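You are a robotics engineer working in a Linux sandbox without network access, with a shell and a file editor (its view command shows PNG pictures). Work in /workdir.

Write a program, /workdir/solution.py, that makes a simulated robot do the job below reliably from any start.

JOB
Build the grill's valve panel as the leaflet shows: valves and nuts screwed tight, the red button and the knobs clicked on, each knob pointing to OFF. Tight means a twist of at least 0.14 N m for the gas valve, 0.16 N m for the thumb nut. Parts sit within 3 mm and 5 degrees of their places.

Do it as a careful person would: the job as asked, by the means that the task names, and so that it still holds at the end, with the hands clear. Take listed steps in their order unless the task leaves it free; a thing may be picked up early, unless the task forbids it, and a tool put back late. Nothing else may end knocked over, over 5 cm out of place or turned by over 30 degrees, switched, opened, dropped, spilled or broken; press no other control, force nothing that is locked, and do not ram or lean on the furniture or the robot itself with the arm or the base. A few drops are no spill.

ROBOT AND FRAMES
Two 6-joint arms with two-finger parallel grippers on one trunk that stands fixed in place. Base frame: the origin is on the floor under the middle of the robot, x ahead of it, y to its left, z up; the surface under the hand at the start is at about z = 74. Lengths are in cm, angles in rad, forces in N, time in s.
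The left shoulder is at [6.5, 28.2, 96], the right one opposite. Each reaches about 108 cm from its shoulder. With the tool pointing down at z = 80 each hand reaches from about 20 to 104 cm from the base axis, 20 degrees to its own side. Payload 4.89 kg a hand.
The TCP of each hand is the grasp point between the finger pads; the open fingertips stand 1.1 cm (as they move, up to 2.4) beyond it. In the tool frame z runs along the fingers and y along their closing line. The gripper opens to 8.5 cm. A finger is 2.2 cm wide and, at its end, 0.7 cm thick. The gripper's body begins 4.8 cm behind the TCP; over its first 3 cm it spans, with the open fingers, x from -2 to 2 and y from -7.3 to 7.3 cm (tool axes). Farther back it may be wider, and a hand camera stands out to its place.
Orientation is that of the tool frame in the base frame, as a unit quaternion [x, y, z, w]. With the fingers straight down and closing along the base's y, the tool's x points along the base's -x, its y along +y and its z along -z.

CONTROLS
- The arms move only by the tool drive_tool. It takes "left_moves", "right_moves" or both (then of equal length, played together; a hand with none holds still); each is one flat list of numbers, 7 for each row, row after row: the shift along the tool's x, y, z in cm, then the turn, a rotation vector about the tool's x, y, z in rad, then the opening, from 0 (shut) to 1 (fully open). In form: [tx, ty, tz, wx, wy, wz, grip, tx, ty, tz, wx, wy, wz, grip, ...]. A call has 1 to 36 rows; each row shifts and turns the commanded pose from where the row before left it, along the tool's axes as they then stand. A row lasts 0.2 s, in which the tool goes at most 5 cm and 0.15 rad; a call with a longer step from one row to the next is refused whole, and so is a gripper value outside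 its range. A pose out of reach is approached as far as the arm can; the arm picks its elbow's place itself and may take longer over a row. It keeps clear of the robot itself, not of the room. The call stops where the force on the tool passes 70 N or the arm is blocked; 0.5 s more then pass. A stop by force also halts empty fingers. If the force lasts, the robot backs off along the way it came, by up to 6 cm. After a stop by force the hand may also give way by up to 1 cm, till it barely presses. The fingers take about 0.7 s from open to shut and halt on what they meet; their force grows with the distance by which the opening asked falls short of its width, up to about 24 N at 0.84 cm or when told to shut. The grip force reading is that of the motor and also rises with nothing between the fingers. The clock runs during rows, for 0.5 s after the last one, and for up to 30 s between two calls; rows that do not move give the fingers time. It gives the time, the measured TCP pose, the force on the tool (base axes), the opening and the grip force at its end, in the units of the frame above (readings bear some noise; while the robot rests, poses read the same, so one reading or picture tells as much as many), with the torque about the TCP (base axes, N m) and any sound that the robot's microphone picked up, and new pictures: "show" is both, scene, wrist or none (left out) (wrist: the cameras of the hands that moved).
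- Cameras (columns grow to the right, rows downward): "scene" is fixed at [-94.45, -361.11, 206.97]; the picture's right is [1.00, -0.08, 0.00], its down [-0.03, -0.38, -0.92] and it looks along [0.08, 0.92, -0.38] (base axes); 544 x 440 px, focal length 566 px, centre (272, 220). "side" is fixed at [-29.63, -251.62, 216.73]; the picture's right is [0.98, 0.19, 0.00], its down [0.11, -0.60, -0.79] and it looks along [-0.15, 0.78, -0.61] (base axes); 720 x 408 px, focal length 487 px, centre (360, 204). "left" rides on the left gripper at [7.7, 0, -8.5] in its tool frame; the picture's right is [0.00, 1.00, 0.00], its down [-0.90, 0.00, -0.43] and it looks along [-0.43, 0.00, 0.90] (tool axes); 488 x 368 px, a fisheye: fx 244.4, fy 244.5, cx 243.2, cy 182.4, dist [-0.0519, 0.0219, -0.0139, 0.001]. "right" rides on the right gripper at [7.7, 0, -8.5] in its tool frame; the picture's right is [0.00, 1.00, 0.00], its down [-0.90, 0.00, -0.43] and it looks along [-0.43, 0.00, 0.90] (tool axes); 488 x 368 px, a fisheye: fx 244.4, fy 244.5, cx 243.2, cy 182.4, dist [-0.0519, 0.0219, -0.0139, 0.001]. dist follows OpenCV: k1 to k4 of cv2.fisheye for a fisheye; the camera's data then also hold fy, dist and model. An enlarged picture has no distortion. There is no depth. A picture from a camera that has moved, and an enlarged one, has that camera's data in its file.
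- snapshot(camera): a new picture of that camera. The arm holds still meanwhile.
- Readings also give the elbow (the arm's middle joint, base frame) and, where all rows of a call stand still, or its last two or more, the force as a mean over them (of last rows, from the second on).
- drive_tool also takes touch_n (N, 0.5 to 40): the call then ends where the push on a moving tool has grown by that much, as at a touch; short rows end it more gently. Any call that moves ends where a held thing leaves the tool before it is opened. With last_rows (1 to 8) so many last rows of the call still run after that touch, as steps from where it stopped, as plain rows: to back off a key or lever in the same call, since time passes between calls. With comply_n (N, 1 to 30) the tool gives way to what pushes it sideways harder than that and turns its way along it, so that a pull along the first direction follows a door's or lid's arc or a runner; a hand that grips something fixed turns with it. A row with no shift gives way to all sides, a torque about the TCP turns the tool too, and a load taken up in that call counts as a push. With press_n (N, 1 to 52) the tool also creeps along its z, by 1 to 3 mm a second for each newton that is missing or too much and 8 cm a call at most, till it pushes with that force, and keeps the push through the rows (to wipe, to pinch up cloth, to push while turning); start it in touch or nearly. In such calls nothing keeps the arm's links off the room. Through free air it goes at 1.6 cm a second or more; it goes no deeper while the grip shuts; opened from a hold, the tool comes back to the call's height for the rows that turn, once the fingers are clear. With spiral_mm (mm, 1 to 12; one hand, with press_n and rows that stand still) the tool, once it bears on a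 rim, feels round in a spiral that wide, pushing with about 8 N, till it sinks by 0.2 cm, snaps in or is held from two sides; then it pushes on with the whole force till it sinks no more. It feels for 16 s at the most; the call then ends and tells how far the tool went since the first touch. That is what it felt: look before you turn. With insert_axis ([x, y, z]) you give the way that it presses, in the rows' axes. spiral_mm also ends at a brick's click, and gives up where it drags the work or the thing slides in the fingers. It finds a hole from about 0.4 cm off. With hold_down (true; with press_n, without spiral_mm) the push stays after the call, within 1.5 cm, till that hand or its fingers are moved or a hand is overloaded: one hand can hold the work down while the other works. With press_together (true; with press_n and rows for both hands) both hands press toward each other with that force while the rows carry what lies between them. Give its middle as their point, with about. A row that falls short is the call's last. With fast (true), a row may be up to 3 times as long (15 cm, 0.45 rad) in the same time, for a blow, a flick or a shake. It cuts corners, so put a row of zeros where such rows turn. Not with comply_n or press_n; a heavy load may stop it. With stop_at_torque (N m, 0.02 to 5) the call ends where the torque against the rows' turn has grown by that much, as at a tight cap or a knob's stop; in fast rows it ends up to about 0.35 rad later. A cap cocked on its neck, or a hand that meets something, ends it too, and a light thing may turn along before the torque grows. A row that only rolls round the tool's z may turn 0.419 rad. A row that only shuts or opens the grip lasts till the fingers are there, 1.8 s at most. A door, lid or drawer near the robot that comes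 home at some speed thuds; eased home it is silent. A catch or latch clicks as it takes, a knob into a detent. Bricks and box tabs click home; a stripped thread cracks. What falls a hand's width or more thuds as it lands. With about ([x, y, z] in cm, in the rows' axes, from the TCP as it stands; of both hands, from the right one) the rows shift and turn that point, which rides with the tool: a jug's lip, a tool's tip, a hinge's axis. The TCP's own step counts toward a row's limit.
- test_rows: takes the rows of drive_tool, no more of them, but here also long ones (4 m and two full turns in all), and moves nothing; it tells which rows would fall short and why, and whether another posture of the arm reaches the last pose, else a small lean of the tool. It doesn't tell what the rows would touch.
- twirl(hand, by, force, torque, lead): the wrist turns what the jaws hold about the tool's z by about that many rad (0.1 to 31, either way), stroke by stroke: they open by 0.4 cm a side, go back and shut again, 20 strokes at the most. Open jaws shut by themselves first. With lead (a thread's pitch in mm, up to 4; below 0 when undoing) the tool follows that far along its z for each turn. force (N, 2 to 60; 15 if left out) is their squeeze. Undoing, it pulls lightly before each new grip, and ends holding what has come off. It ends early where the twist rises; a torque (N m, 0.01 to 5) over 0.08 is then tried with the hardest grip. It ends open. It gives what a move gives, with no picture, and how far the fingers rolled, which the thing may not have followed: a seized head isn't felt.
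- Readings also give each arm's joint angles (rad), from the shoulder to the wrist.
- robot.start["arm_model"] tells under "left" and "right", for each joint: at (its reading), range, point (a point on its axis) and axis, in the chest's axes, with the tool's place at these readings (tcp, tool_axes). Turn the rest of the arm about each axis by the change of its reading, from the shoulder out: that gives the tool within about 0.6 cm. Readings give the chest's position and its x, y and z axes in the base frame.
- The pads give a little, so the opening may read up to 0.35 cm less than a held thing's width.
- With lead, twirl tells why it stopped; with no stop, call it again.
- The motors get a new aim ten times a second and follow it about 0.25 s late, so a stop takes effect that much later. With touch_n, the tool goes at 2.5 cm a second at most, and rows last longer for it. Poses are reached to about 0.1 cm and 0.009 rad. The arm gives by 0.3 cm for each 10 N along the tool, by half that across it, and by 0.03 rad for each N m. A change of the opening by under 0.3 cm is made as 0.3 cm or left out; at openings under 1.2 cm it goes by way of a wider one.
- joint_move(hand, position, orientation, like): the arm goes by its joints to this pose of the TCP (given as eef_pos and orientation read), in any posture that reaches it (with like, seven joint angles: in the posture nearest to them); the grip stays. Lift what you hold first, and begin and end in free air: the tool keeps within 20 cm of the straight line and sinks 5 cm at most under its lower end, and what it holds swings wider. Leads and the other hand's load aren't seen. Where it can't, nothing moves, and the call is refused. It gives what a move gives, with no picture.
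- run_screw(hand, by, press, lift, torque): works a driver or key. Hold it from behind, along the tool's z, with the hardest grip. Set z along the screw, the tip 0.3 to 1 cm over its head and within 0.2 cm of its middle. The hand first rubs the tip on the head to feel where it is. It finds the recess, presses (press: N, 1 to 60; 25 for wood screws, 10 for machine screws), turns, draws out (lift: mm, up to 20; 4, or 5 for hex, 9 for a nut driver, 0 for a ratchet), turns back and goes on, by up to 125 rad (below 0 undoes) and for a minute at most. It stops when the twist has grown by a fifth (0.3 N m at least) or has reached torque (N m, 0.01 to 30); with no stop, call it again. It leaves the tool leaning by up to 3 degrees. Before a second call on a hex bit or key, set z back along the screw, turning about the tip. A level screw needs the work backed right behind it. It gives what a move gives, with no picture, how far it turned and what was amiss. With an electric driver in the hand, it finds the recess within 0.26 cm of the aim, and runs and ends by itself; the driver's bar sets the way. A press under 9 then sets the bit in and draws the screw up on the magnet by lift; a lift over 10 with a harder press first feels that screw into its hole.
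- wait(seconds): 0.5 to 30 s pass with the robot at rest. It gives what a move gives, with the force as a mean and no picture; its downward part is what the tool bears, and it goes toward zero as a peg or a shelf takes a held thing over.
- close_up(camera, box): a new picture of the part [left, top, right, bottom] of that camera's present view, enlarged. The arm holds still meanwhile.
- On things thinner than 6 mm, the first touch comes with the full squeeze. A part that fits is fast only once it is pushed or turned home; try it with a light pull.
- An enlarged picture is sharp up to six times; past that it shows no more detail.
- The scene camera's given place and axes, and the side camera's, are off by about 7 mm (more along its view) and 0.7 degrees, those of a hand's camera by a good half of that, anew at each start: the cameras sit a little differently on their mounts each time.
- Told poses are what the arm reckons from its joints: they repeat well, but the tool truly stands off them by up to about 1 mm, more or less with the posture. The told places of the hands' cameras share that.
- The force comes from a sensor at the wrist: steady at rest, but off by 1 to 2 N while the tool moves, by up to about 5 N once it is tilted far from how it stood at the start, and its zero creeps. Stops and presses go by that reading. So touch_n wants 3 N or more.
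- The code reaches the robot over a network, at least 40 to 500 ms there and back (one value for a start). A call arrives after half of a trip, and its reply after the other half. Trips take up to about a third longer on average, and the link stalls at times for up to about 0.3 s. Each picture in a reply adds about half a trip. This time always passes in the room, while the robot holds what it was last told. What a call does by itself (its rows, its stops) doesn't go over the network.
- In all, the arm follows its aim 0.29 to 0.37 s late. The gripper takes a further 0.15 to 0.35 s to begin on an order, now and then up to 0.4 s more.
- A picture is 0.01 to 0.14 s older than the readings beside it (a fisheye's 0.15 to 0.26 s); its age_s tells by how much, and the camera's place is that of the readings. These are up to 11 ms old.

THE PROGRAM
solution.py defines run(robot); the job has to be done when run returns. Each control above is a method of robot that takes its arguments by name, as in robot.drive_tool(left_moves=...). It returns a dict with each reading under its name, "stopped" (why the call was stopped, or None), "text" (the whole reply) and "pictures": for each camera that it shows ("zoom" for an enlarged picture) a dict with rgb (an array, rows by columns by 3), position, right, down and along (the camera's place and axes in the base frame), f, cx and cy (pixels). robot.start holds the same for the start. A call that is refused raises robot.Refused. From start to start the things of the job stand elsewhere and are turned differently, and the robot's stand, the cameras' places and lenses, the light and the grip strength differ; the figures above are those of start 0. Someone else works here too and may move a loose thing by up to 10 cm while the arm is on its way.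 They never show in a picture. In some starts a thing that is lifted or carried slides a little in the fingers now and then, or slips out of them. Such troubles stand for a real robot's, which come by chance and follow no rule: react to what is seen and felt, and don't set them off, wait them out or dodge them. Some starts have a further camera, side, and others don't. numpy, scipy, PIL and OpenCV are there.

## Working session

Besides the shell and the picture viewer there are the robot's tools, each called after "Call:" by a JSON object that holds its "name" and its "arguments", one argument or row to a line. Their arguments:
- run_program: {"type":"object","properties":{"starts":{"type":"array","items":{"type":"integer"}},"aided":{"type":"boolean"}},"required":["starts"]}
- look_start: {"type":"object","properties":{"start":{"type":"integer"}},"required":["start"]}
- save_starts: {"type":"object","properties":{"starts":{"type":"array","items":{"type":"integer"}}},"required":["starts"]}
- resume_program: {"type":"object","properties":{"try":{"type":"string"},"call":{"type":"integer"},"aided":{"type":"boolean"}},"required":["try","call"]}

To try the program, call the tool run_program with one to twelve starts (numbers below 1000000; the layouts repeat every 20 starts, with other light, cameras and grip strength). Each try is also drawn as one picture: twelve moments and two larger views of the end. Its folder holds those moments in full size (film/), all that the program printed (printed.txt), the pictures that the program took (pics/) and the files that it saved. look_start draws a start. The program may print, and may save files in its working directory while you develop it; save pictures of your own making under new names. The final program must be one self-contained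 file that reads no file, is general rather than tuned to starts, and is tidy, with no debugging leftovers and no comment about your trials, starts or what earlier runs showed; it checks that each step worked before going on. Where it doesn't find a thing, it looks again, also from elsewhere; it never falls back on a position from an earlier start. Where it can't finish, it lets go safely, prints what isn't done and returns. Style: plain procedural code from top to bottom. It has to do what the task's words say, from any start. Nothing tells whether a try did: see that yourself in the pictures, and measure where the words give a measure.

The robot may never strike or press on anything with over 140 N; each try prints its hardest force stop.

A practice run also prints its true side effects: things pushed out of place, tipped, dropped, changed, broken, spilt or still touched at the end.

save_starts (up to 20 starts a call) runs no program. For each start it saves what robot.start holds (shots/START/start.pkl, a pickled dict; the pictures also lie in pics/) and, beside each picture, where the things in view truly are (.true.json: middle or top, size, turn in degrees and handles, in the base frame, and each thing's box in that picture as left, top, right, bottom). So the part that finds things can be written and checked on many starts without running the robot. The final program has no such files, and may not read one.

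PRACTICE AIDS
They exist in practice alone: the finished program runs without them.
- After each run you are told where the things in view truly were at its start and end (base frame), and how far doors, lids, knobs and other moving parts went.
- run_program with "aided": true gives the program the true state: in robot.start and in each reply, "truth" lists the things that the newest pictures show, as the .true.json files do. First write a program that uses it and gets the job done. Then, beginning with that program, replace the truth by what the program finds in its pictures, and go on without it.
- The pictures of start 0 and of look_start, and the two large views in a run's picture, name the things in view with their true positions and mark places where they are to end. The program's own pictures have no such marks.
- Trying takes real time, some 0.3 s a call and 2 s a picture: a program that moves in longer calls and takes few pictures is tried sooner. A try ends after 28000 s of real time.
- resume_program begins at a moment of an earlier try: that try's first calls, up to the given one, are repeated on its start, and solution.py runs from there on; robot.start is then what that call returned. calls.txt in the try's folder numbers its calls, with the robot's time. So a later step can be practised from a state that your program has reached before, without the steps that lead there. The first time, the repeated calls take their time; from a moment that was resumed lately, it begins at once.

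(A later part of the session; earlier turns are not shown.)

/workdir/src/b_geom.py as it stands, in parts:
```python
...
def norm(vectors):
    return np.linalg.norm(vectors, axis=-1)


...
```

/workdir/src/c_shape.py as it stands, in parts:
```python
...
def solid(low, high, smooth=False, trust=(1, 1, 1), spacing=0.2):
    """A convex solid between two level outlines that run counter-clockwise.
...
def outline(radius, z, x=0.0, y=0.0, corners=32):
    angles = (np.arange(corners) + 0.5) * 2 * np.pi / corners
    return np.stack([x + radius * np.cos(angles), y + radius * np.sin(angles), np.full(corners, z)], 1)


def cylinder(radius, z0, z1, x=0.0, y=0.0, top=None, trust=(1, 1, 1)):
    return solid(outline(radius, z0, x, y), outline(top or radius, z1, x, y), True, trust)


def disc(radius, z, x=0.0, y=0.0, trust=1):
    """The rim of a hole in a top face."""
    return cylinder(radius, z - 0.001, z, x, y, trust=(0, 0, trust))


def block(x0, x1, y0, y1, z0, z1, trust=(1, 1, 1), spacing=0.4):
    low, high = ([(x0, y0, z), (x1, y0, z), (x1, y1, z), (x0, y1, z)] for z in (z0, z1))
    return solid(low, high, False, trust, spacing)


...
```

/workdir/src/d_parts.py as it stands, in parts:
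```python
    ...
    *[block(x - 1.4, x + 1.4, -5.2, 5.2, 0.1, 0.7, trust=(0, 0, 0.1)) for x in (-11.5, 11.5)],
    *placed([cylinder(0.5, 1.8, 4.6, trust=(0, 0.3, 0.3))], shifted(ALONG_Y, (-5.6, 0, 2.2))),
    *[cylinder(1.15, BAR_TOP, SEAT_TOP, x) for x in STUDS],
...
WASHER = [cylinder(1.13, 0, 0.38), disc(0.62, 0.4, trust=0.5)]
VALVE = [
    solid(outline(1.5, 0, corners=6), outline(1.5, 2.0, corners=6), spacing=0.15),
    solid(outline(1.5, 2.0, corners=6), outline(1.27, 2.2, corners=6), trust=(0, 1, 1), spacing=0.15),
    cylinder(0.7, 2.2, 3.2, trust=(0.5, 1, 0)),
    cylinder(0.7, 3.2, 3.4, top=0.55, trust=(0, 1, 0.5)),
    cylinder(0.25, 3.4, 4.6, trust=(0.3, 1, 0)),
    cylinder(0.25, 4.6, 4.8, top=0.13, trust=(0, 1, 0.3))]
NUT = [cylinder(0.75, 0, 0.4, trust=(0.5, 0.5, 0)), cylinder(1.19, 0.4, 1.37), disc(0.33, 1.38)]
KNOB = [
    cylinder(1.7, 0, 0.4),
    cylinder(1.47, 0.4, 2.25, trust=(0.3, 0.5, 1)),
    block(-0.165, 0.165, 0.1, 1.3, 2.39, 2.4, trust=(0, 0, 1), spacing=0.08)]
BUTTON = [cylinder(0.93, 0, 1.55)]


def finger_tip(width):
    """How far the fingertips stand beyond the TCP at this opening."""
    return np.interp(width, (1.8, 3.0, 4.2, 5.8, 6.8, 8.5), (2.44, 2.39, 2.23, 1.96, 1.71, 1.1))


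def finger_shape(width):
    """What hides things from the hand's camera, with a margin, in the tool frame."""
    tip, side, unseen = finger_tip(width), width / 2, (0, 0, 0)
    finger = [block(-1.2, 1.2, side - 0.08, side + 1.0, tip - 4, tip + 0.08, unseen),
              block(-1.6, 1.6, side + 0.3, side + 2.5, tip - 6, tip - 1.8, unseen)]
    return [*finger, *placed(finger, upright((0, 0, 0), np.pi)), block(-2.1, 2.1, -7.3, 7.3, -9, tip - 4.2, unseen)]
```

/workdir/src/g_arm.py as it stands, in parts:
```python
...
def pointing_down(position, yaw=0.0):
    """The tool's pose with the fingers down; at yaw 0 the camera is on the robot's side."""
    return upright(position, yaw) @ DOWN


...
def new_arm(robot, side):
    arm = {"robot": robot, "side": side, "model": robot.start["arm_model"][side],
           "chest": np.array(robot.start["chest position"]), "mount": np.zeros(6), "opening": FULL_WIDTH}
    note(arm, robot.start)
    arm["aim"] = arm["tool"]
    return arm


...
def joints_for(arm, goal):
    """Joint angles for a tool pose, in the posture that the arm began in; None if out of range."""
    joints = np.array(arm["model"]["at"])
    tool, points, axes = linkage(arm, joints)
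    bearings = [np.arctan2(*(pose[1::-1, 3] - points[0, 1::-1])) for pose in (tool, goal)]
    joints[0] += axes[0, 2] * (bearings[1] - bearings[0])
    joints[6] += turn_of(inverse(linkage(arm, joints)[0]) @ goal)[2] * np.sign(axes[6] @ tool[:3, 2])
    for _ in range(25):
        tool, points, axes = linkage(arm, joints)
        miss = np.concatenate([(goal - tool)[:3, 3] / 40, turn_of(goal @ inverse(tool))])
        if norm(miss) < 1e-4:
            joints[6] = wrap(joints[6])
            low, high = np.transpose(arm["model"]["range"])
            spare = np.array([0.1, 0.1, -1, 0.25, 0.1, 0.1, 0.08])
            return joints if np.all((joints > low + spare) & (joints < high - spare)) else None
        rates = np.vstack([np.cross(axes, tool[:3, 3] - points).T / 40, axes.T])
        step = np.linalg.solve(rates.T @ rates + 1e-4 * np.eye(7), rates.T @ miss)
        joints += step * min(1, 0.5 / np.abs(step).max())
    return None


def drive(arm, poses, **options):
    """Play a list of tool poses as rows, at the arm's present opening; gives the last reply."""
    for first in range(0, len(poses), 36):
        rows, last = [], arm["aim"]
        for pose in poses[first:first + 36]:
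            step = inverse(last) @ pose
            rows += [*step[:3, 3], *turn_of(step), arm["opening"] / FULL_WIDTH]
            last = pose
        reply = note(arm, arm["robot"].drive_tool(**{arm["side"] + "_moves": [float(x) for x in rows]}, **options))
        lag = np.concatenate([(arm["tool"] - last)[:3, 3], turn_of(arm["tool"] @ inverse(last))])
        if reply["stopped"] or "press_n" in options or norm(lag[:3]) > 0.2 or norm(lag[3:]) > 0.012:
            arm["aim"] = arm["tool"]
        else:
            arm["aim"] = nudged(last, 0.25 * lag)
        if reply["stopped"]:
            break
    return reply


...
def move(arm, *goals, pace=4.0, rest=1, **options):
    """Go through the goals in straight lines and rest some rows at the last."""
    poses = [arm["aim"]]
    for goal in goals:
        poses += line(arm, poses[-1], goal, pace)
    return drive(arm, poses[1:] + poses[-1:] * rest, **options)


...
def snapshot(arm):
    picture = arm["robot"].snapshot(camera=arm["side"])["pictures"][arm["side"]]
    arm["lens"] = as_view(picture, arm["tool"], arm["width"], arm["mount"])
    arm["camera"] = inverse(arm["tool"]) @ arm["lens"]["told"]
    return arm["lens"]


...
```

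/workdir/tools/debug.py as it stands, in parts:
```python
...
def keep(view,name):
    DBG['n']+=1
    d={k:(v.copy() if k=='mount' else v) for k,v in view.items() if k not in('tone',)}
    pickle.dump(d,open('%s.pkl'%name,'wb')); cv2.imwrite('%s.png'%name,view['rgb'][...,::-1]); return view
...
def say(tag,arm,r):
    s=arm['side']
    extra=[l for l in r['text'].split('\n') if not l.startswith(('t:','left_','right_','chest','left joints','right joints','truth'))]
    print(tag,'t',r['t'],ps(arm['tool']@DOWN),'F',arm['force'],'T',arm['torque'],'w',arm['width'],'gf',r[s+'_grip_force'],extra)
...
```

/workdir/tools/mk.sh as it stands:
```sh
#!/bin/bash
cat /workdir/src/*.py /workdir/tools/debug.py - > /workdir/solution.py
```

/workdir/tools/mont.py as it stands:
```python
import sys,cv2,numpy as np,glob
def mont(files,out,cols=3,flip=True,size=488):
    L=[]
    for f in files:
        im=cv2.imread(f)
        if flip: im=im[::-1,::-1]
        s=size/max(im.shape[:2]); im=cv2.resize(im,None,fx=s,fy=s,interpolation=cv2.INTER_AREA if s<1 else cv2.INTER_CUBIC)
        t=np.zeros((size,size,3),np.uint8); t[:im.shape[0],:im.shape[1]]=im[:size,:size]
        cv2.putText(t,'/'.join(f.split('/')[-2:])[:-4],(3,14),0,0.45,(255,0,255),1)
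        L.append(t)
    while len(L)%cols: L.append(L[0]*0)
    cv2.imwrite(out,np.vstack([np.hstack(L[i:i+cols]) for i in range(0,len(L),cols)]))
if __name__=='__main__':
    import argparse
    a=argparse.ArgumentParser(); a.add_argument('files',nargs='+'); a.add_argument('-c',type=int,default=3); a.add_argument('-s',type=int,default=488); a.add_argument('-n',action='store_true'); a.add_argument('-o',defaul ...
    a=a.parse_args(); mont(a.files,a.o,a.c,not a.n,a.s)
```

View /workdir/view/a.png

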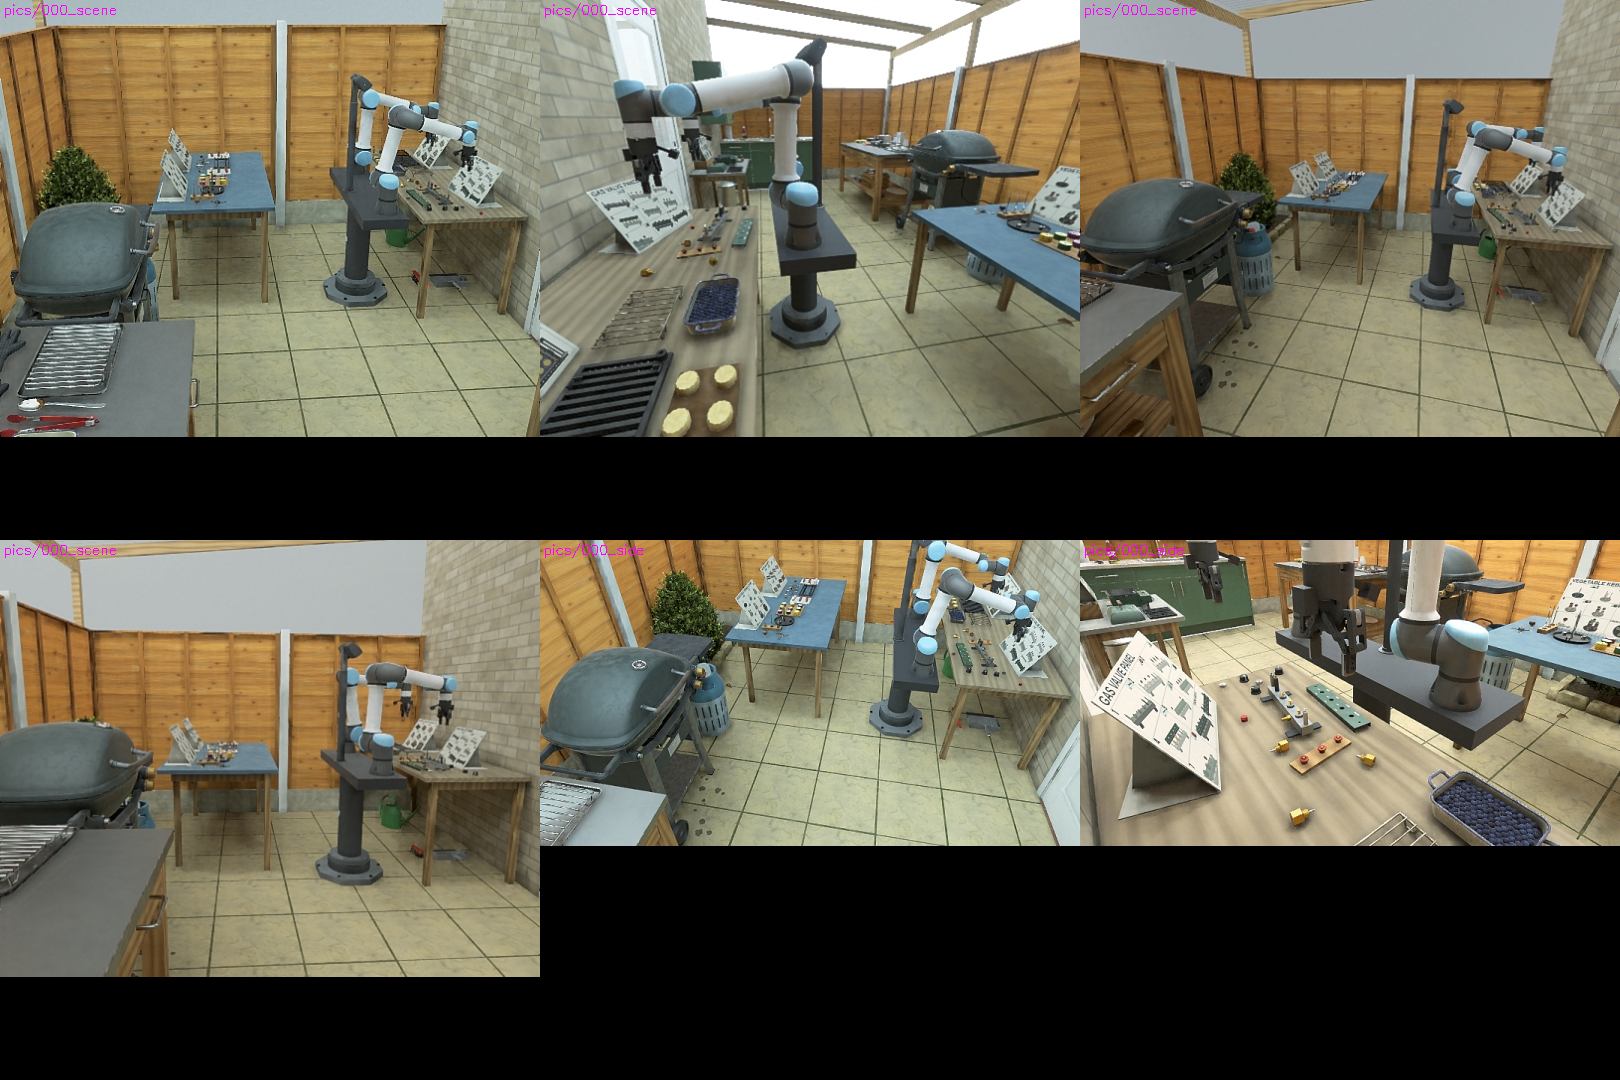

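```bash
cd /workdir && python3 - <<'EOF'
import re
s=open('src/d_parts.py').read()
a=s.index('VALVE = ['); b=s.index('def finger_tip')
s=s[:a]+'''VALVE = [
    solid(outline(1.485, 0, corners=6), outline(1.485, 2.0, corners=6), spacing=0.15),
    solid(outline(1.485, 2.0, corners=6), outline(1.2, 2.21, corners=6), trust=(0, 1, 1), spacing=0.15),
    cylinder(0.735, 2.21, 3.15, trust=(0.5, 1, 0)),
    cylinder(0.735, 3.15, 3.4, top=0.605, trust=(0, 1, 0.5)),
    cylinder(0.3, 3.4, 4.55, trust=(0.3, 1, 0)),
    cylinder(0.3, 4.55, 4.8, top=0.16, trust=(0, 1, 0.3))]
NUT = [cylinder(0.75, 0, 0.4, trust=(0.5, 0.5, 0)), cylinder(1.19, 0.4, 1.37), disc(0.33, 1.38)]
KNOB = [
    cylinder(1.79, 0, 0.4),
    cylinder(1.49, 0.4, 2.25, trust=(0.3, 0.5, 1)),
    block(-0.165, 0.165, 0.1, 1.3, 2.39, 2.4, trust=(0, 0, 1), spacing=0.08)]
BUTTON = [cylinder(0.945, 0, 1.5)]


'''+s[b:]
s=s.replace('block(-2.1, 2.1, -7.3, 7.3, -9, tip - 4.2, unseen)','block(-2.1, 2.1, -7.3, 7.3, -9, -4.6, unseen)')
s=s.replace("(-5.6, 0, 2.2)","(-6.0, 0, 2.25)").replace("cylinder(0.5, 1.8, 4.6, trust","cylinder(0.45, 1.8, 4.4, trust")
open('src/d_parts.py','w').write(s)
s=open('src/g_arm.py').read()
s=s.replace('''        if reply["stopped"]:
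            break
    return reply
''','''        if reply["stopped"] or norm(lag[:3]) > 1 or norm(lag[3:]) > 0.1:
            break
    return reply
''')
s=s.replace('0.25, 0.1, 0.1, 0.08','0.15, 0.1, 0.1, 0.08')
open('src/g_arm.py','w').write(s)
EOF
tools/mk.sh <<'EOF'
def run(robot):
    arms=[new_arm(robot,'left'),new_arm(robot,'right')]
    for arm,s in zip(arms,(1,-1)):
        move(arm,pointing_down([*arm['tool'][:2,3],106]),pointing_down([52,s*44,106]))
    for arm,s in zip(arms,(1,-1)):
        for k,(x,y) in enumerate([(63,36),(63,10),(41,10),(41,36)]):
            r=move(arm,pointing_down([x,s*y,106]),rest=2)
            if r['stopped'] or norm(arm['tool'][:3,3]-[x,s*y,106])>0.3: say('short',arm,r)
            keep(snapshot(arm),'s_%s%d'%(arm['side'],k))
        r=move(arm,pointing_down([38,s*56,108]))
        if r['stopped'] or norm(arm['tool'][:3,3]-[38,s*56,108])>0.3: say('short',arm,r)
EOF
```

```text
(no output)
```

Call:
{"name": "run_program", "arguments": {
  "starts": [0,1,2,3,4,5,6,7,8,9]
}}

```text
start 0: the program ran to its end; ended at 39 s after 20 calls; force stops 0; side effects: none; picture: runs/011_start0/film.png
truly, at the start (base frame, cm): gas manifold middle [52.8, -5.6, 78.7], turned 99.0 degrees; sealing washer middle [48.2, 15.2, 76.2], turned -82.0 degrees; sealing washer middle [54.0, 16.0, 76.2], turned -82.0 degrees; sealing washer middle [59.7, 16.7, 76.2], turned -82.0 degrees; fascia plate middle [39.2, -5.2, 74.8], turned -87.0 degrees; gas valve middle [49.5, 25.0, 75.3], turned 99.0 degrees; gas valve middle [45.6, 32.5, 75.3], turned 3.0 degrees; gas valve middle [37.4, 20.7, 75.3], turned 151.0 degrees; thumb nut middle [62.5, -25.5, 74.7], turned 86.0 degrees; thumb nut middle [31.8, -6.3, 74.7], turned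 -76.0 degrees; control knob middle [57.3, -28.1, 75.2], turned -22.0 degrees; control knob middle [49.8, -27.2, 75.2], turned -180.0 degrees; control knob middle [39.4, -27.0, 75.2], turned 1.0 degrees; spark button middle [70.3, -37.0, 74.9], turned -9.0 degrees; leaflet middle [79.2, -5.2, 87.3], turned -85.0 degrees; peg board middle [54.0, 16.0, 75.3], turned -82.0 degrees
truly, at the end (base frame, cm): gas manifold middle [52.8, -5.6, 78.7], turned 99.0 degrees; sealing washer middle [48.2, 15.2, 76.2], turned -82.0 degrees; sealing washer middle [54.0, 16.0, 76.2], turned -82.0 degrees; sealing washer middle [59.7, 16.7, 76.2], turned -82.0 degrees; fascia plate middle [39.2, -5.2, 74.8], turned -87.0 degrees; gas valve middle [49.5, 25.0, 75.3], turned 99.0 degrees; gas valve middle [45.6, 32.5, 75.3], turned 3.0 degrees; gas valve middle [37.4, 20.7, 75.3], turned 151.0 degrees; thumb nut middle [62.5, -25.5, 74.7], turned 86.0 degrees; thumb nut middle [31.8, -6.3, 74.7], turned -76.0 degrees; control knob middle [57.3, -28.1, 75.2], turned -22.0 degrees; control knob middle [49.8, -27.2, 75.2], turned -180.0 degrees; control knob middle [39.4, -27.0, 75.2], turned 1.0 degrees; spark button middle [70.3, -37.0, 74.9], turned -9.0 degrees; blueberry dish middle [41.0, 54.8, 76.6], turned -90.0 degrees; wire trivet middle [60.0, 54.3, 75.5], turned -90.0 degrees

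start 1: the program ran to its end; ended at 31 s after 20 calls; force stops 0; side effects: none; picture: runs/011_start1/film.png
truly, at the start (base frame, cm): gas manifold middle [55.4, -1.7, 78.7], turned 98.0 degrees; sealing washer middle [51.5, 21.5, 76.2], turned -102.0 degrees; sealing washer middle [57.2, 20.3, 76.2], turned -102.0 degrees; sealing washer middle [62.9, 19.1, 76.2], turned -102.0 degrees; fascia plate middle [37.1, 13.0, 74.8], turned -93.0 degrees; gas valve middle [49.2, 39.6, 75.3], turned 32.0 degrees; gas valve middle [37.5, 34.7, 75.3], turned 11.0 degrees; gas valve middle [58.2, 40.1, 75.3], turned -16.0 degrees; thumb nut middle [35.9, -19.7, 74.7], turned 111.0 degrees; thumb nut middle [41.4, -27.5, 74.7], turned 60.0 degrees; control knob middle [64.4, -20.8, 75.2], turned 159.0 degrees; control knob middle [56.6, -31.1, 75.2], turned 87.0 degrees; control knob middle [75.4, -23.0, 75.2], turned -176.0 degrees; spark button middle [39.3, -14.0, 74.9], turned -40.0 degrees; leaflet middle [80.1, 10.5, 87.3], turned -89.0 degrees; peg board middle [57.2, 20.3, 75.3], turned -102.0 degrees
truly, at the end (base frame, cm): gas manifold middle [55.4, -1.7, 78.7], turned 98.0 degrees; sealing washer middle [51.5, 21.5, 76.2], turned -102.0 degrees; sealing washer middle [57.2, 20.3, 76.2], turned -102.0 degrees; sealing washer middle [62.9, 19.1, 76.2], turned -102.0 degrees; fascia plate middle [37.1, 13.0, 74.8], turned -93.0 degrees; gas valve middle [49.2, 39.6, 75.3], turned 32.0 degrees; gas valve middle [37.5, 34.7, 75.3], turned 11.0 degrees; gas valve middle [58.2, 40.1, 75.3], turned -16.0 degrees; thumb nut middle [35.9, -19.7, 74.7], turned 111.0 degrees; thumb nut middle [41.4, -27.5, 74.7], turned 60.0 degrees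; control knob middle [64.4, -20.8, 75.2], turned 159.0 degrees; control knob middle [56.6, -31.1, 75.2], turned 87.0 degrees; control knob middle [75.4, -23.0, 75.2], turned -176.0 degrees; spark button middle [39.3, -14.0, 74.9], turned -40.0 degrees; blueberry dish middle [41.0, 64.8, 76.6], turned -90.0 degrees; wire trivet middle [60.0, 64.3, 75.5], turned -90.0 degrees

start 2: the program ran to its end; ended at 31 s after 20 calls; force stops 0; side effects: none; picture: runs/011_start2/film.png
truly, at the start (base frame, cm): gas manifold middle [51.7, -2.2, 78.7], turned -97.0 degrees; sealing washer middle [40.6, 26.0, 76.2], turned -89.0 degrees; sealing washer middle [46.4, 26.2, 76.2], turned -89.0 degrees; sealing washer middle [52.2, 26.3, 76.2], turned -89.0 degrees; fascia plate middle [32.1, 1.2, 74.8], turned -87.0 degrees; gas valve middle [30.8, 25.2, 75.3], turned -41.0 degrees; gas valve middle [45.7, 33.8, 75.3], turned -13.0 degrees; gas valve middle [53.0, 36.8, 75.3], turned -144.0 degrees; thumb nut middle [60.4, -23.3, 74.7], turned 111.0 degrees; thumb nut middle [37.3, -32.5, 74.7], turned -82.0 degrees; control knob middle [39.8, -27.0, 75.2], turned -121.0 degrees; control knob middle [51.1, -23.3, 75.2], turned -151.0 degrees; control knob middle [40.6, -14.5, 75.2], turned 180.0 degrees; spark button middle [45.9, -29.0, 74.9], turned 128.0 degrees; leaflet middle [70.5, 2.3, 87.3], turned -92.0 degrees; peg board middle [46.4, 26.2, 75.3], turned -89.0 degrees
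truly, at the end (base frame, cm): gas manifold middle [51.7, -2.2, 78.7], turned -97.0 degrees; sealing washer middle [40.6, 26.0, 76.2], turned -89.0 degrees; sealing washer middle [46.4, 26.2, 76.2], turned -89.0 degrees; sealing washer middle [52.2, 26.3, 76.2], turned -89.0 degrees; fascia plate middle [32.1, 1.2, 74.8], turned -87.0 degrees; gas valve middle [30.8, 25.2, 75.3], turned -41.0 degrees; gas valve middle [45.7, 33.8, 75.3], turned -13.0 degrees; gas valve middle [53.0, 36.8, 75.3], turned -144.0 degrees; thumb nut middle [60.4, -23.3, 74.7], turned 111.0 degrees; thumb nut middle [37.3, -32.5, 74.7], turned -82.0 degrees; control knob middle [39.8, -27.0, 75.2], turned -121.0 degrees; control knob middle [51.1, -23.3, 75.2], turned -151.0 degrees; control knob middle [40.6, -14.5, 75.2], turned 180.0 degrees; spark button middle [45.9, -29.0, 74.9], turned 128.0 degrees; blueberry dish middle [36.0, 59.8, 76.6], turned -90.0 degrees; wire trivet middle [55.0, 59.3, 75.5], turned -90.0 degrees

start 3: the program ran to its end; ended at 33 s after 20 calls; force stops 0; side effects: none; picture: runs/011_start3/film.png
truly, at the start (base frame, cm): gas manifold middle [45.0, 9.1, 78.7], turned -98.0 degrees; sealing washer middle [42.4, 31.5, 76.2], turned -83.0 degrees; sealing washer middle [48.2, 32.3, 76.2], turned -83.0 degrees; sealing washer middle [53.9, 33.0, 76.2], turned -83.0 degrees; fascia plate middle [31.2, 15.2, 74.8], turned 85.0 degrees; gas valve middle [62.3, 46.3, 75.3], turned -8.0 degrees; gas valve middle [41.6, 41.5, 75.3], turned 111.0 degrees; gas valve middle [56.3, 24.3, 75.3], turned 175.0 degrees; thumb nut middle [43.2, -16.2, 74.7], turned 113.0 degrees; thumb nut middle [54.9, -21.7, 74.7], turned -17.0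 degrees; control knob middle [33.1, -20.0, 75.2], turned 163.0 degrees; control knob middle [46.7, -22.2, 75.2], turned 5.0 degrees; control knob middle [47.2, -10.3, 75.2], turned -106.0 degrees; spark button middle [57.5, 4.5, 74.9], turned -13.0 degrees; peg board middle [48.2, 32.3, 75.3], turned -83.0 degrees; wire trivet middle [55.0, 69.3, 75.5], turned -90.0 degrees
truly, at the end (base frame, cm): gas manifold middle [45.0, 9.1, 78.7], turned -98.0 degrees; sealing washer middle [42.4, 31.5, 76.2], turned -83.0 degrees; sealing washer middle [48.2, 32.3, 76.2], turned -83.0 degrees; sealing washer middle [53.9, 33.0, 76.2], turned -83.0 degrees; fascia plate middle [31.2, 15.2, 74.8], turned 85.0 degrees; gas valve middle [62.3, 46.3, 75.3], turned -8.0 degrees; gas valve middle [41.6, 41.5, 75.3], turned 111.0 degrees; gas valve middle [56.3, 24.3, 75.3], turned 175.0 degrees; thumb nut middle [43.2, -16.2, 74.7], turned 113.0 degrees; thumb nut middle [54.9, -21.7, 74.7], turned -17.0 degrees; control knob middle [33.1, -20.0, 75.2], turned 163.0 degrees; control knob middle [46.7, -22.2, 75.2], turned 5.0 degrees; control knob middle [47.2, -10.3, 75.2], turned -106.0 degrees; spark button middle [57.5, 4.5, 74.9], turned -13.0 degrees; blueberry dish middle [36.0, 69.8, 76.6], turned -90.0 degrees; wire trivet middle [55.0, 69.3, 75.5], turned -90.0 degrees

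start 4: the program ran to its end; ended at 29 s after 20 calls; force stops 0; side effects: none; picture: runs/011_start4/film.png
truly, at the start (base frame, cm): gas manifold middle [52.3, -4.1, 78.7], turned -79.0 degrees; sealing washer middle [40.7, 16.5, 76.2], turned -90.0 degrees; sealing washer middle [46.5, 16.5, 76.2], turned -90.0 degrees; sealing washer middle [52.3, 16.5, 76.2], turned -90.0 degrees; fascia plate middle [32.9, 3.0, 74.8], turned -92.0 degrees; gas valve middle [56.7, 24.3, 75.3], turned 63.0 degrees; gas valve middle [46.0, 23.4, 75.3], turned 74.0 degrees; gas valve middle [61.0, 33.9, 75.3], turned -50.0 degrees; thumb nut middle [37.6, -30.7, 74.7], turned 116.0 degrees; thumb nut middle [41.2, -14.7, 74.7], turned 31.0 degrees; control knob middle [32.1, -18.5, 75.2], turned 39.0 degrees; control knob middle [50.9, -27.1, 75.2], turned -109.0 degrees; control knob middle [67.4, -32.5, 75.2], turned -113.0 degrees; spark button middle [32.8, -36.9, 74.9], turned -144.0 degrees; leaflet middle [74.0, 3.1, 87.3], turned -83.0 degrees; peg board middle [46.5, 16.5, 75.3], turned -90.0 degrees
truly, at the end (base frame, cm): gas manifold middle [52.3, -4.1, 78.7], turned -79.0 degrees; sealing washer middle [40.7, 16.5, 76.2], turned -90.0 degrees; sealing washer middle [46.5, 16.5, 76.2], turned -90.0 degrees; sealing washer middle [52.3, 16.5, 76.2], turned -90.0 degrees; fascia plate middle [32.9, 3.0, 74.8], turned -92.0 degrees; gas valve middle [56.7, 24.3, 75.3], turned 63.0 degrees; gas valve middle [46.0, 23.4, 75.3], turned 74.0 degrees; gas valve middle [61.0, 33.9, 75.3], turned -50.0 degrees; thumb nut middle [37.6, -30.7, 74.7], turned 116.0 degrees; thumb nut middle [41.2, -14.7, 74.7], turned 31.0 degrees; control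 knob middle [32.1, -18.5, 75.2], turned 39.0 degrees; control knob middle [50.9, -27.1, 75.2], turned -109.0 degrees; control knob middle [67.4, -32.5, 75.2], turned -113.0 degrees; spark button middle [32.8, -36.9, 74.9], turned -144.0 degrees; blueberry dish middle [36.0, 54.8, 76.6], turned -90.0 degrees; wire trivet middle [55.0, 54.3, 75.5], turned -90.0 degrees

start 5: the program ran to its end; ended at 31 s after 20 calls; force stops 0; side effects: none; picture: runs/011_start5/film.png
truly, at the start (base frame, cm): gas manifold middle [56.2, 4.3, 78.7], turned -76.0 degrees; sealing washer middle [37.8, 27.3, 76.2], turned -92.0 degrees; sealing washer middle [43.5, 27.1, 76.2], turned -92.0 degrees; sealing washer middle [49.3, 26.9, 76.2], turned -92.0 degrees; fascia plate middle [38.7, 6.4, 74.8], turned -80.0 degrees; gas valve middle [59.7, 42.0, 75.3], turned 68.0 degrees; gas valve middle [39.2, 34.6, 75.3], turned 35.0 degrees; gas valve middle [56.4, 34.4, 75.3], turned 78.0 degrees; thumb nut middle [39.8, -30.2, 74.7], turned -12.0 degrees; thumb nut middle [70.7, -18.6, 74.7], turned 61.0 degrees; control knob middle [43.6, -22.8, 75.2], turned 129.0 degrees; control knob middle [43.2, -14.9, 75.2], turned 174.0 degrees; control knob middle [37.6, -20.0, 75.2], turned 87.0 degrees; spark button middle [51.3, -25.6, 74.9], turned 74.0 degrees; leaflet middle [81.1, 7.8, 87.3], turned -93.0 degrees; wire trivet middle [60.0, 64.3, 75.5], turned -90.0 degrees
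truly, at the end (base frame, cm): gas manifold middle [56.2, 4.3, 78.7], turned -76.0 degrees; sealing washer middle [37.8, 27.3, 76.2], turned -92.0 degrees; sealing washer middle [43.5, 27.1, 76.2], turned -92.0 degrees; sealing washer middle [49.3, 26.9, 76.2], turned -92.0 degrees; fascia plate middle [38.7, 6.4, 74.8], turned -80.0 degrees; gas valve middle [59.7, 42.0, 75.3], turned 68.0 degrees; gas valve middle [39.2, 34.6, 75.3], turned 35.0 degrees; gas valve middle [56.4, 34.4, 75.3], turned 78.0 degrees; thumb nut middle [39.8, -30.2, 74.7], turned -12.0 degrees; thumb nut middle [70.7, -18.6, 74.7], turned 61.0 degrees; control knob middle [43.6, -22.8, 75.2], turned 129.0 degrees; control knob middle [43.2, -14.9, 75.2], turned 174.0 degrees; control knob middle [37.6, -20.0, 75.2], turned 87.0 degrees; spark button middle [51.3, -25.6, 74.9], turned 74.0 degrees; blueberry dish middle [41.0, 64.8, 76.6], turned -90.0 degrees; wire trivet middle [60.0, 64.3, 75.5], turned -90.0 degrees

start 6: the program ran to its end; ended at 32 s after 20 calls; force stops 0; side effects: none; picture: runs/011_start6/film.png
truly, at the start (base frame, cm): gas manifold middle [46.2, 4.4, 78.7], turned -100.0 degrees; sealing washer middle [35.7, 26.5, 76.2], turned -90.0 degrees; sealing washer middle [41.5, 26.5, 76.2], turned -90.0 degrees; sealing washer middle [47.3, 26.5, 76.2], turned -90.0 degrees; fascia plate middle [31.4, 6.5, 74.8], turned 99.0 degrees; gas valve middle [27.6, 32.5, 75.3], turned 21.0 degrees; gas valve middle [53.9, 28.0, 75.3], turned -115.0 degrees; gas valve middle [33.4, 42.9, 75.3], turned 37.0 degrees; thumb nut middle [33.0, -23.8, 74.7], turned -44.0 degrees; thumb nut middle [66.3, -22.2, 74.7], turned -107.0 degrees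; control knob middle [25.1, -26.4, 75.2], turned 36.0 degrees; control knob middle [30.2, -17.8, 75.2], turned 161.0 degrees; control knob middle [39.1, -25.1, 75.2], turned 59.0 degrees; spark button middle [44.9, -14.5, 74.9], turned -134.0 degrees; leaflet middle [70.0, 5.1, 87.3], turned -83.0 degrees; peg board middle [41.5, 26.5, 75.3], turned -90.0 degrees
truly, at the end (base frame, cm): gas manifold middle [46.2, 4.4, 78.7], turned -100.0 degrees; sealing washer middle [35.7, 26.5, 76.2], turned -90.0 degrees; sealing washer middle [41.5, 26.5, 76.2], turned -90.0 degrees; sealing washer middle [47.3, 26.5, 76.2], turned -90.0 degrees; fascia plate middle [31.4, 6.5, 74.8], turned 99.0 degrees; gas valve middle [27.6, 32.5, 75.3], turned 21.0 degrees; gas valve middle [53.9, 28.0, 75.3], turned -115.0 degrees; gas valve middle [33.4, 42.9, 75.3], turned 37.0 degrees; thumb nut middle [33.0, -23.8, 74.7], turned -44.0 degrees; thumb nut middle [66.3, -22.2, 74.7], turned -107.0 degrees; control knob middle [25.1, -26.4, 75.2], turned 36.0 degrees; control knob middle [30.2, -17.8, 75.2], turned 161.0 degrees; control knob middle [39.1, -25.1, 75.2], turned 59.0 degrees; spark button middle [44.9, -14.5, 74.9], turned -134.0 degrees; blueberry dish middle [31.0, 64.8, 76.6], turned -90.0 degrees; wire trivet middle [50.0, 64.3, 75.5], turned -90.0 degrees

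start 7: the program ran to its end; ended at 29 s after 20 calls; force stops 0; side effects: none; picture: runs/011_start7/film.png
truly, at the start (base frame, cm): gas manifold middle [48.0, -1.2, 78.7], turned -86.0 degrees; sealing washer middle [40.9, 19.3, 76.2], turned -88.0 degrees; sealing washer middle [46.7, 19.5, 76.2], turned -88.0 degrees; sealing washer middle [52.5, 19.7, 76.2], turned -88.0 degrees; fascia plate middle [25.2, 7.3, 74.8], turned -94.0 degrees; gas valve middle [52.8, 40.2, 75.3], turned 53.0 degrees; gas valve middle [43.1, 33.9, 75.3], turned 138.0 degrees; gas valve middle [49.4, 48.7, 75.3], turned -92.0 degrees; thumb nut middle [27.3, -24.5, 74.7], turned -46.0 degrees; thumb nut middle [59.0, -27.8, 74.7], turned -140.0 degrees; control knob middle [35.1, -4.8, 75.2], turned 35.0 degrees; control knob middle [35.3, -12.8, 75.2], turned -133.0 degrees; control knob middle [51.6, -23.7, 75.2], turned 67.0 degrees; spark button middle [44.4, -21.0, 74.9], turned -56.0 degrees; peg board middle [46.7, 19.5, 75.3], turned -88.0 degrees; leaflet middle [70.1, -2.1, 87.3], turned -81.0 degrees
truly, at the end (base frame, cm): gas manifold middle [48.0, -1.2, 78.7], turned -86.0 degrees; sealing washer middle [40.9, 19.3, 76.2], turned -88.0 degrees; sealing washer middle [46.7, 19.5, 76.2], turned -88.0 degrees; sealing washer middle [52.5, 19.7, 76.2], turned -88.0 degrees; fascia plate middle [25.2, 7.3, 74.8], turned -94.0 degrees; gas valve middle [52.8, 40.2, 75.3], turned 53.0 degrees; gas valve middle [43.1, 33.9, 75.3], turned 138.0 degrees; gas valve middle [49.4, 48.7, 75.3], turned -92.0 degrees; thumb nut middle [27.3, -24.5, 74.7], turned -46.0 degrees; thumb nut middle [59.0, -27.8, 74.7], turned -140.0 degrees; control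 knob middle [35.1, -4.8, 75.2], turned 35.0 degrees; control knob middle [35.3, -12.8, 75.2], turned -133.0 degrees; control knob middle [51.6, -23.7, 75.2], turned 67.0 degrees; spark button middle [44.4, -21.0, 74.9], turned -56.0 degrees; blueberry dish middle [31.0, 64.8, 76.6], turned -90.0 degrees; wire trivet middle [50.0, 64.3, 75.5], turned -90.0 degrees

start 8: the program ran to its end; ended at 29 s after 20 calls; force stops 0; side effects: none; picture: runs/011_start8/film.png
truly, at the start (base frame, cm): gas manifold middle [56.7, 0.1, 78.7], turned 100.0 degrees; sealing washer middle [51.5, 25.2, 76.2], turned -87.0 degrees; sealing washer middle [57.3, 25.6, 76.2], turned -87.0 degrees; sealing washer middle [63.1, 25.9, 76.2], turned -87.0 degrees; fascia plate middle [40.3, -0.1, 74.8], turned -90.0 degrees; gas valve middle [38.6, 25.5, 75.3], turned 65.0 degrees; gas valve middle [57.3, 33.5, 75.3], turned -59.0 degrees; gas valve middle [55.1, 40.4, 75.3], turned 9.0 degrees; thumb nut middle [43.6, -34.1, 74.7], turned 160.0 degrees; thumb nut middle [60.4, -19.4, 74.7], turned 92.0 degrees; control knob middle [71.3, -32.8, 75.2], turned 164.0 degrees; control knob middle [48.3, -23.2, 75.2], turned 45.0 degrees; control knob middle [64.4, -24.8, 75.2], turned 27.0 degrees; spark button middle [68.9, 6.0, 74.9], turned 133.0 degrees; leaflet middle [84.2, -2.7, 87.3], turned -90.0 degrees; peg board middle [57.3, 25.6, 75.3], turned -87.0 degrees
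truly, at the end (base frame, cm): gas manifold middle [56.7, 0.1, 78.7], turned 100.0 degrees; sealing washer middle [51.5, 25.2, 76.2], turned -87.0 degrees; sealing washer middle [57.3, 25.6, 76.2], turned -87.0 degrees; sealing washer middle [63.1, 25.9, 76.2], turned -87.0 degrees; fascia plate middle [40.3, -0.1, 74.8], turned -90.0 degrees; gas valve middle [38.6, 25.5, 75.3], turned 65.0 degrees; gas valve middle [57.3, 33.5, 75.3], turned -59.0 degrees; gas valve middle [55.1, 40.4, 75.3], turned 9.0 degrees; thumb nut middle [43.6, -34.1, 74.7], turned 160.0 degrees; thumb nut middle [60.4, -19.4, 74.7], turned 92.0 degrees; control knob middle [71.3, -32.8, 75.2], turned 164.0 degrees; control knob middle [48.3, -23.2, 75.2], turned 45.0 degrees; control knob middle [64.4, -24.8, 75.2], turned 27.0 degrees; spark button middle [68.9, 6.0, 74.9], turned 133.0 degrees; blueberry dish middle [46.0, 59.8, 76.6], turned -90.0 degrees; wire trivet middle [65.0, 59.3, 75.5], turned -90.0 degrees

start 9: the program ran to its end; ended at 29 s after 20 calls; force stops 0; side effects: none; picture: runs/011_start9/film.png
truly, at the start (base frame, cm): gas manifold middle [50.4, -11.3, 78.7], turned 106.0 degrees; sealing washer middle [43.7, 14.1, 76.2], turned -115.0 degrees; sealing washer middle [49.0, 11.6, 76.2], turned -115.0 degrees; sealing washer middle [54.2, 9.1, 76.2], turned -115.0 degrees; fascia plate middle [30.9, 2.2, 74.8], turned -83.0 degrees; gas valve middle [60.3, 22.1, 75.3], turned -133.0 degrees; gas valve middle [44.5, 32.1, 75.3], turned 111.0 degrees; gas valve middle [55.0, 31.5, 75.3], turned -50.0 degrees; thumb nut middle [34.5, -38.8, 74.7], turned -76.0 degrees; thumb nut middle [65.0, -30.2, 74.7], turned 52.0 degrees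; control knob middle [50.6, -34.5, 75.2], turned 72.0 degrees; control knob middle [53.5, -42.1, 75.2], turned 5.0 degrees; control knob middle [34.8, -20.9, 75.2], turned -173.0 degrees; spark button middle [57.6, -32.6, 74.9], turned -127.0 degrees; leaflet middle [75.8, -5.2, 87.3], turned -87.0 degrees; peg board middle [49.0, 11.6, 75.3], turned -115.0 degrees
truly, at the end (base frame, cm): gas manifold middle [50.4, -11.3, 78.7], turned 106.0 degrees; sealing washer middle [43.7, 14.1, 76.2], turned -115.0 degrees; sealing washer middle [49.0, 11.6, 76.2], turned -115.0 degrees; sealing washer middle [54.2, 9.1, 76.2], turned -115.0 degrees; fascia plate middle [30.9, 2.2, 74.8], turned -83.0 degrees; gas valve middle [60.3, 22.1, 75.3], turned -133.0 degrees; gas valve middle [44.5, 32.1, 75.3], turned 111.0 degrees; gas valve middle [55.0, 31.5, 75.3], turned -50.0 degrees; thumb nut middle [34.5, -38.8, 74.7], turned -76.0 degrees; thumb nut middle [65.0, -30.2, 74.7], turned 52.0 degrees; control knob middle [50.6, -34.5, 75.2], turned 72.0 degrees; control knob middle [53.5, -42.1, 75.2], turned 5.0 degrees; control knob middle [34.8, -20.9, 75.2], turned -173.0 degrees; spark button middle [57.6, -32.6, 74.9], turned -127.0 degrees; blueberry dish middle [36.0, 49.8, 76.6], turned -90.0 degrees; dough round middle [38.0, 72.9, 75.8], turned 25.0 degrees
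```

```bash
cd /workdir && cat runs/011_start*/printed.txt | head; python3 tools/mont.py runs/011_start2/s_left{0,1}.png runs/011_start2/s_right{1,0}.png runs/011_start2/s_left{3,2}.png runs/011_start2/s_right{2,3}.png runs/011_start{5,6,7,9}/s_right2.png -c 4 -s 420; python3 -c "
import cv2;im=cv2.imread('/workdir/view/a.png');import numpy as np
cv2.imwrite('/workdir/view/a.png',np.vstack([im[i*420:i*420+320] for i in range(3)]))"
```

```text
(no output)
```

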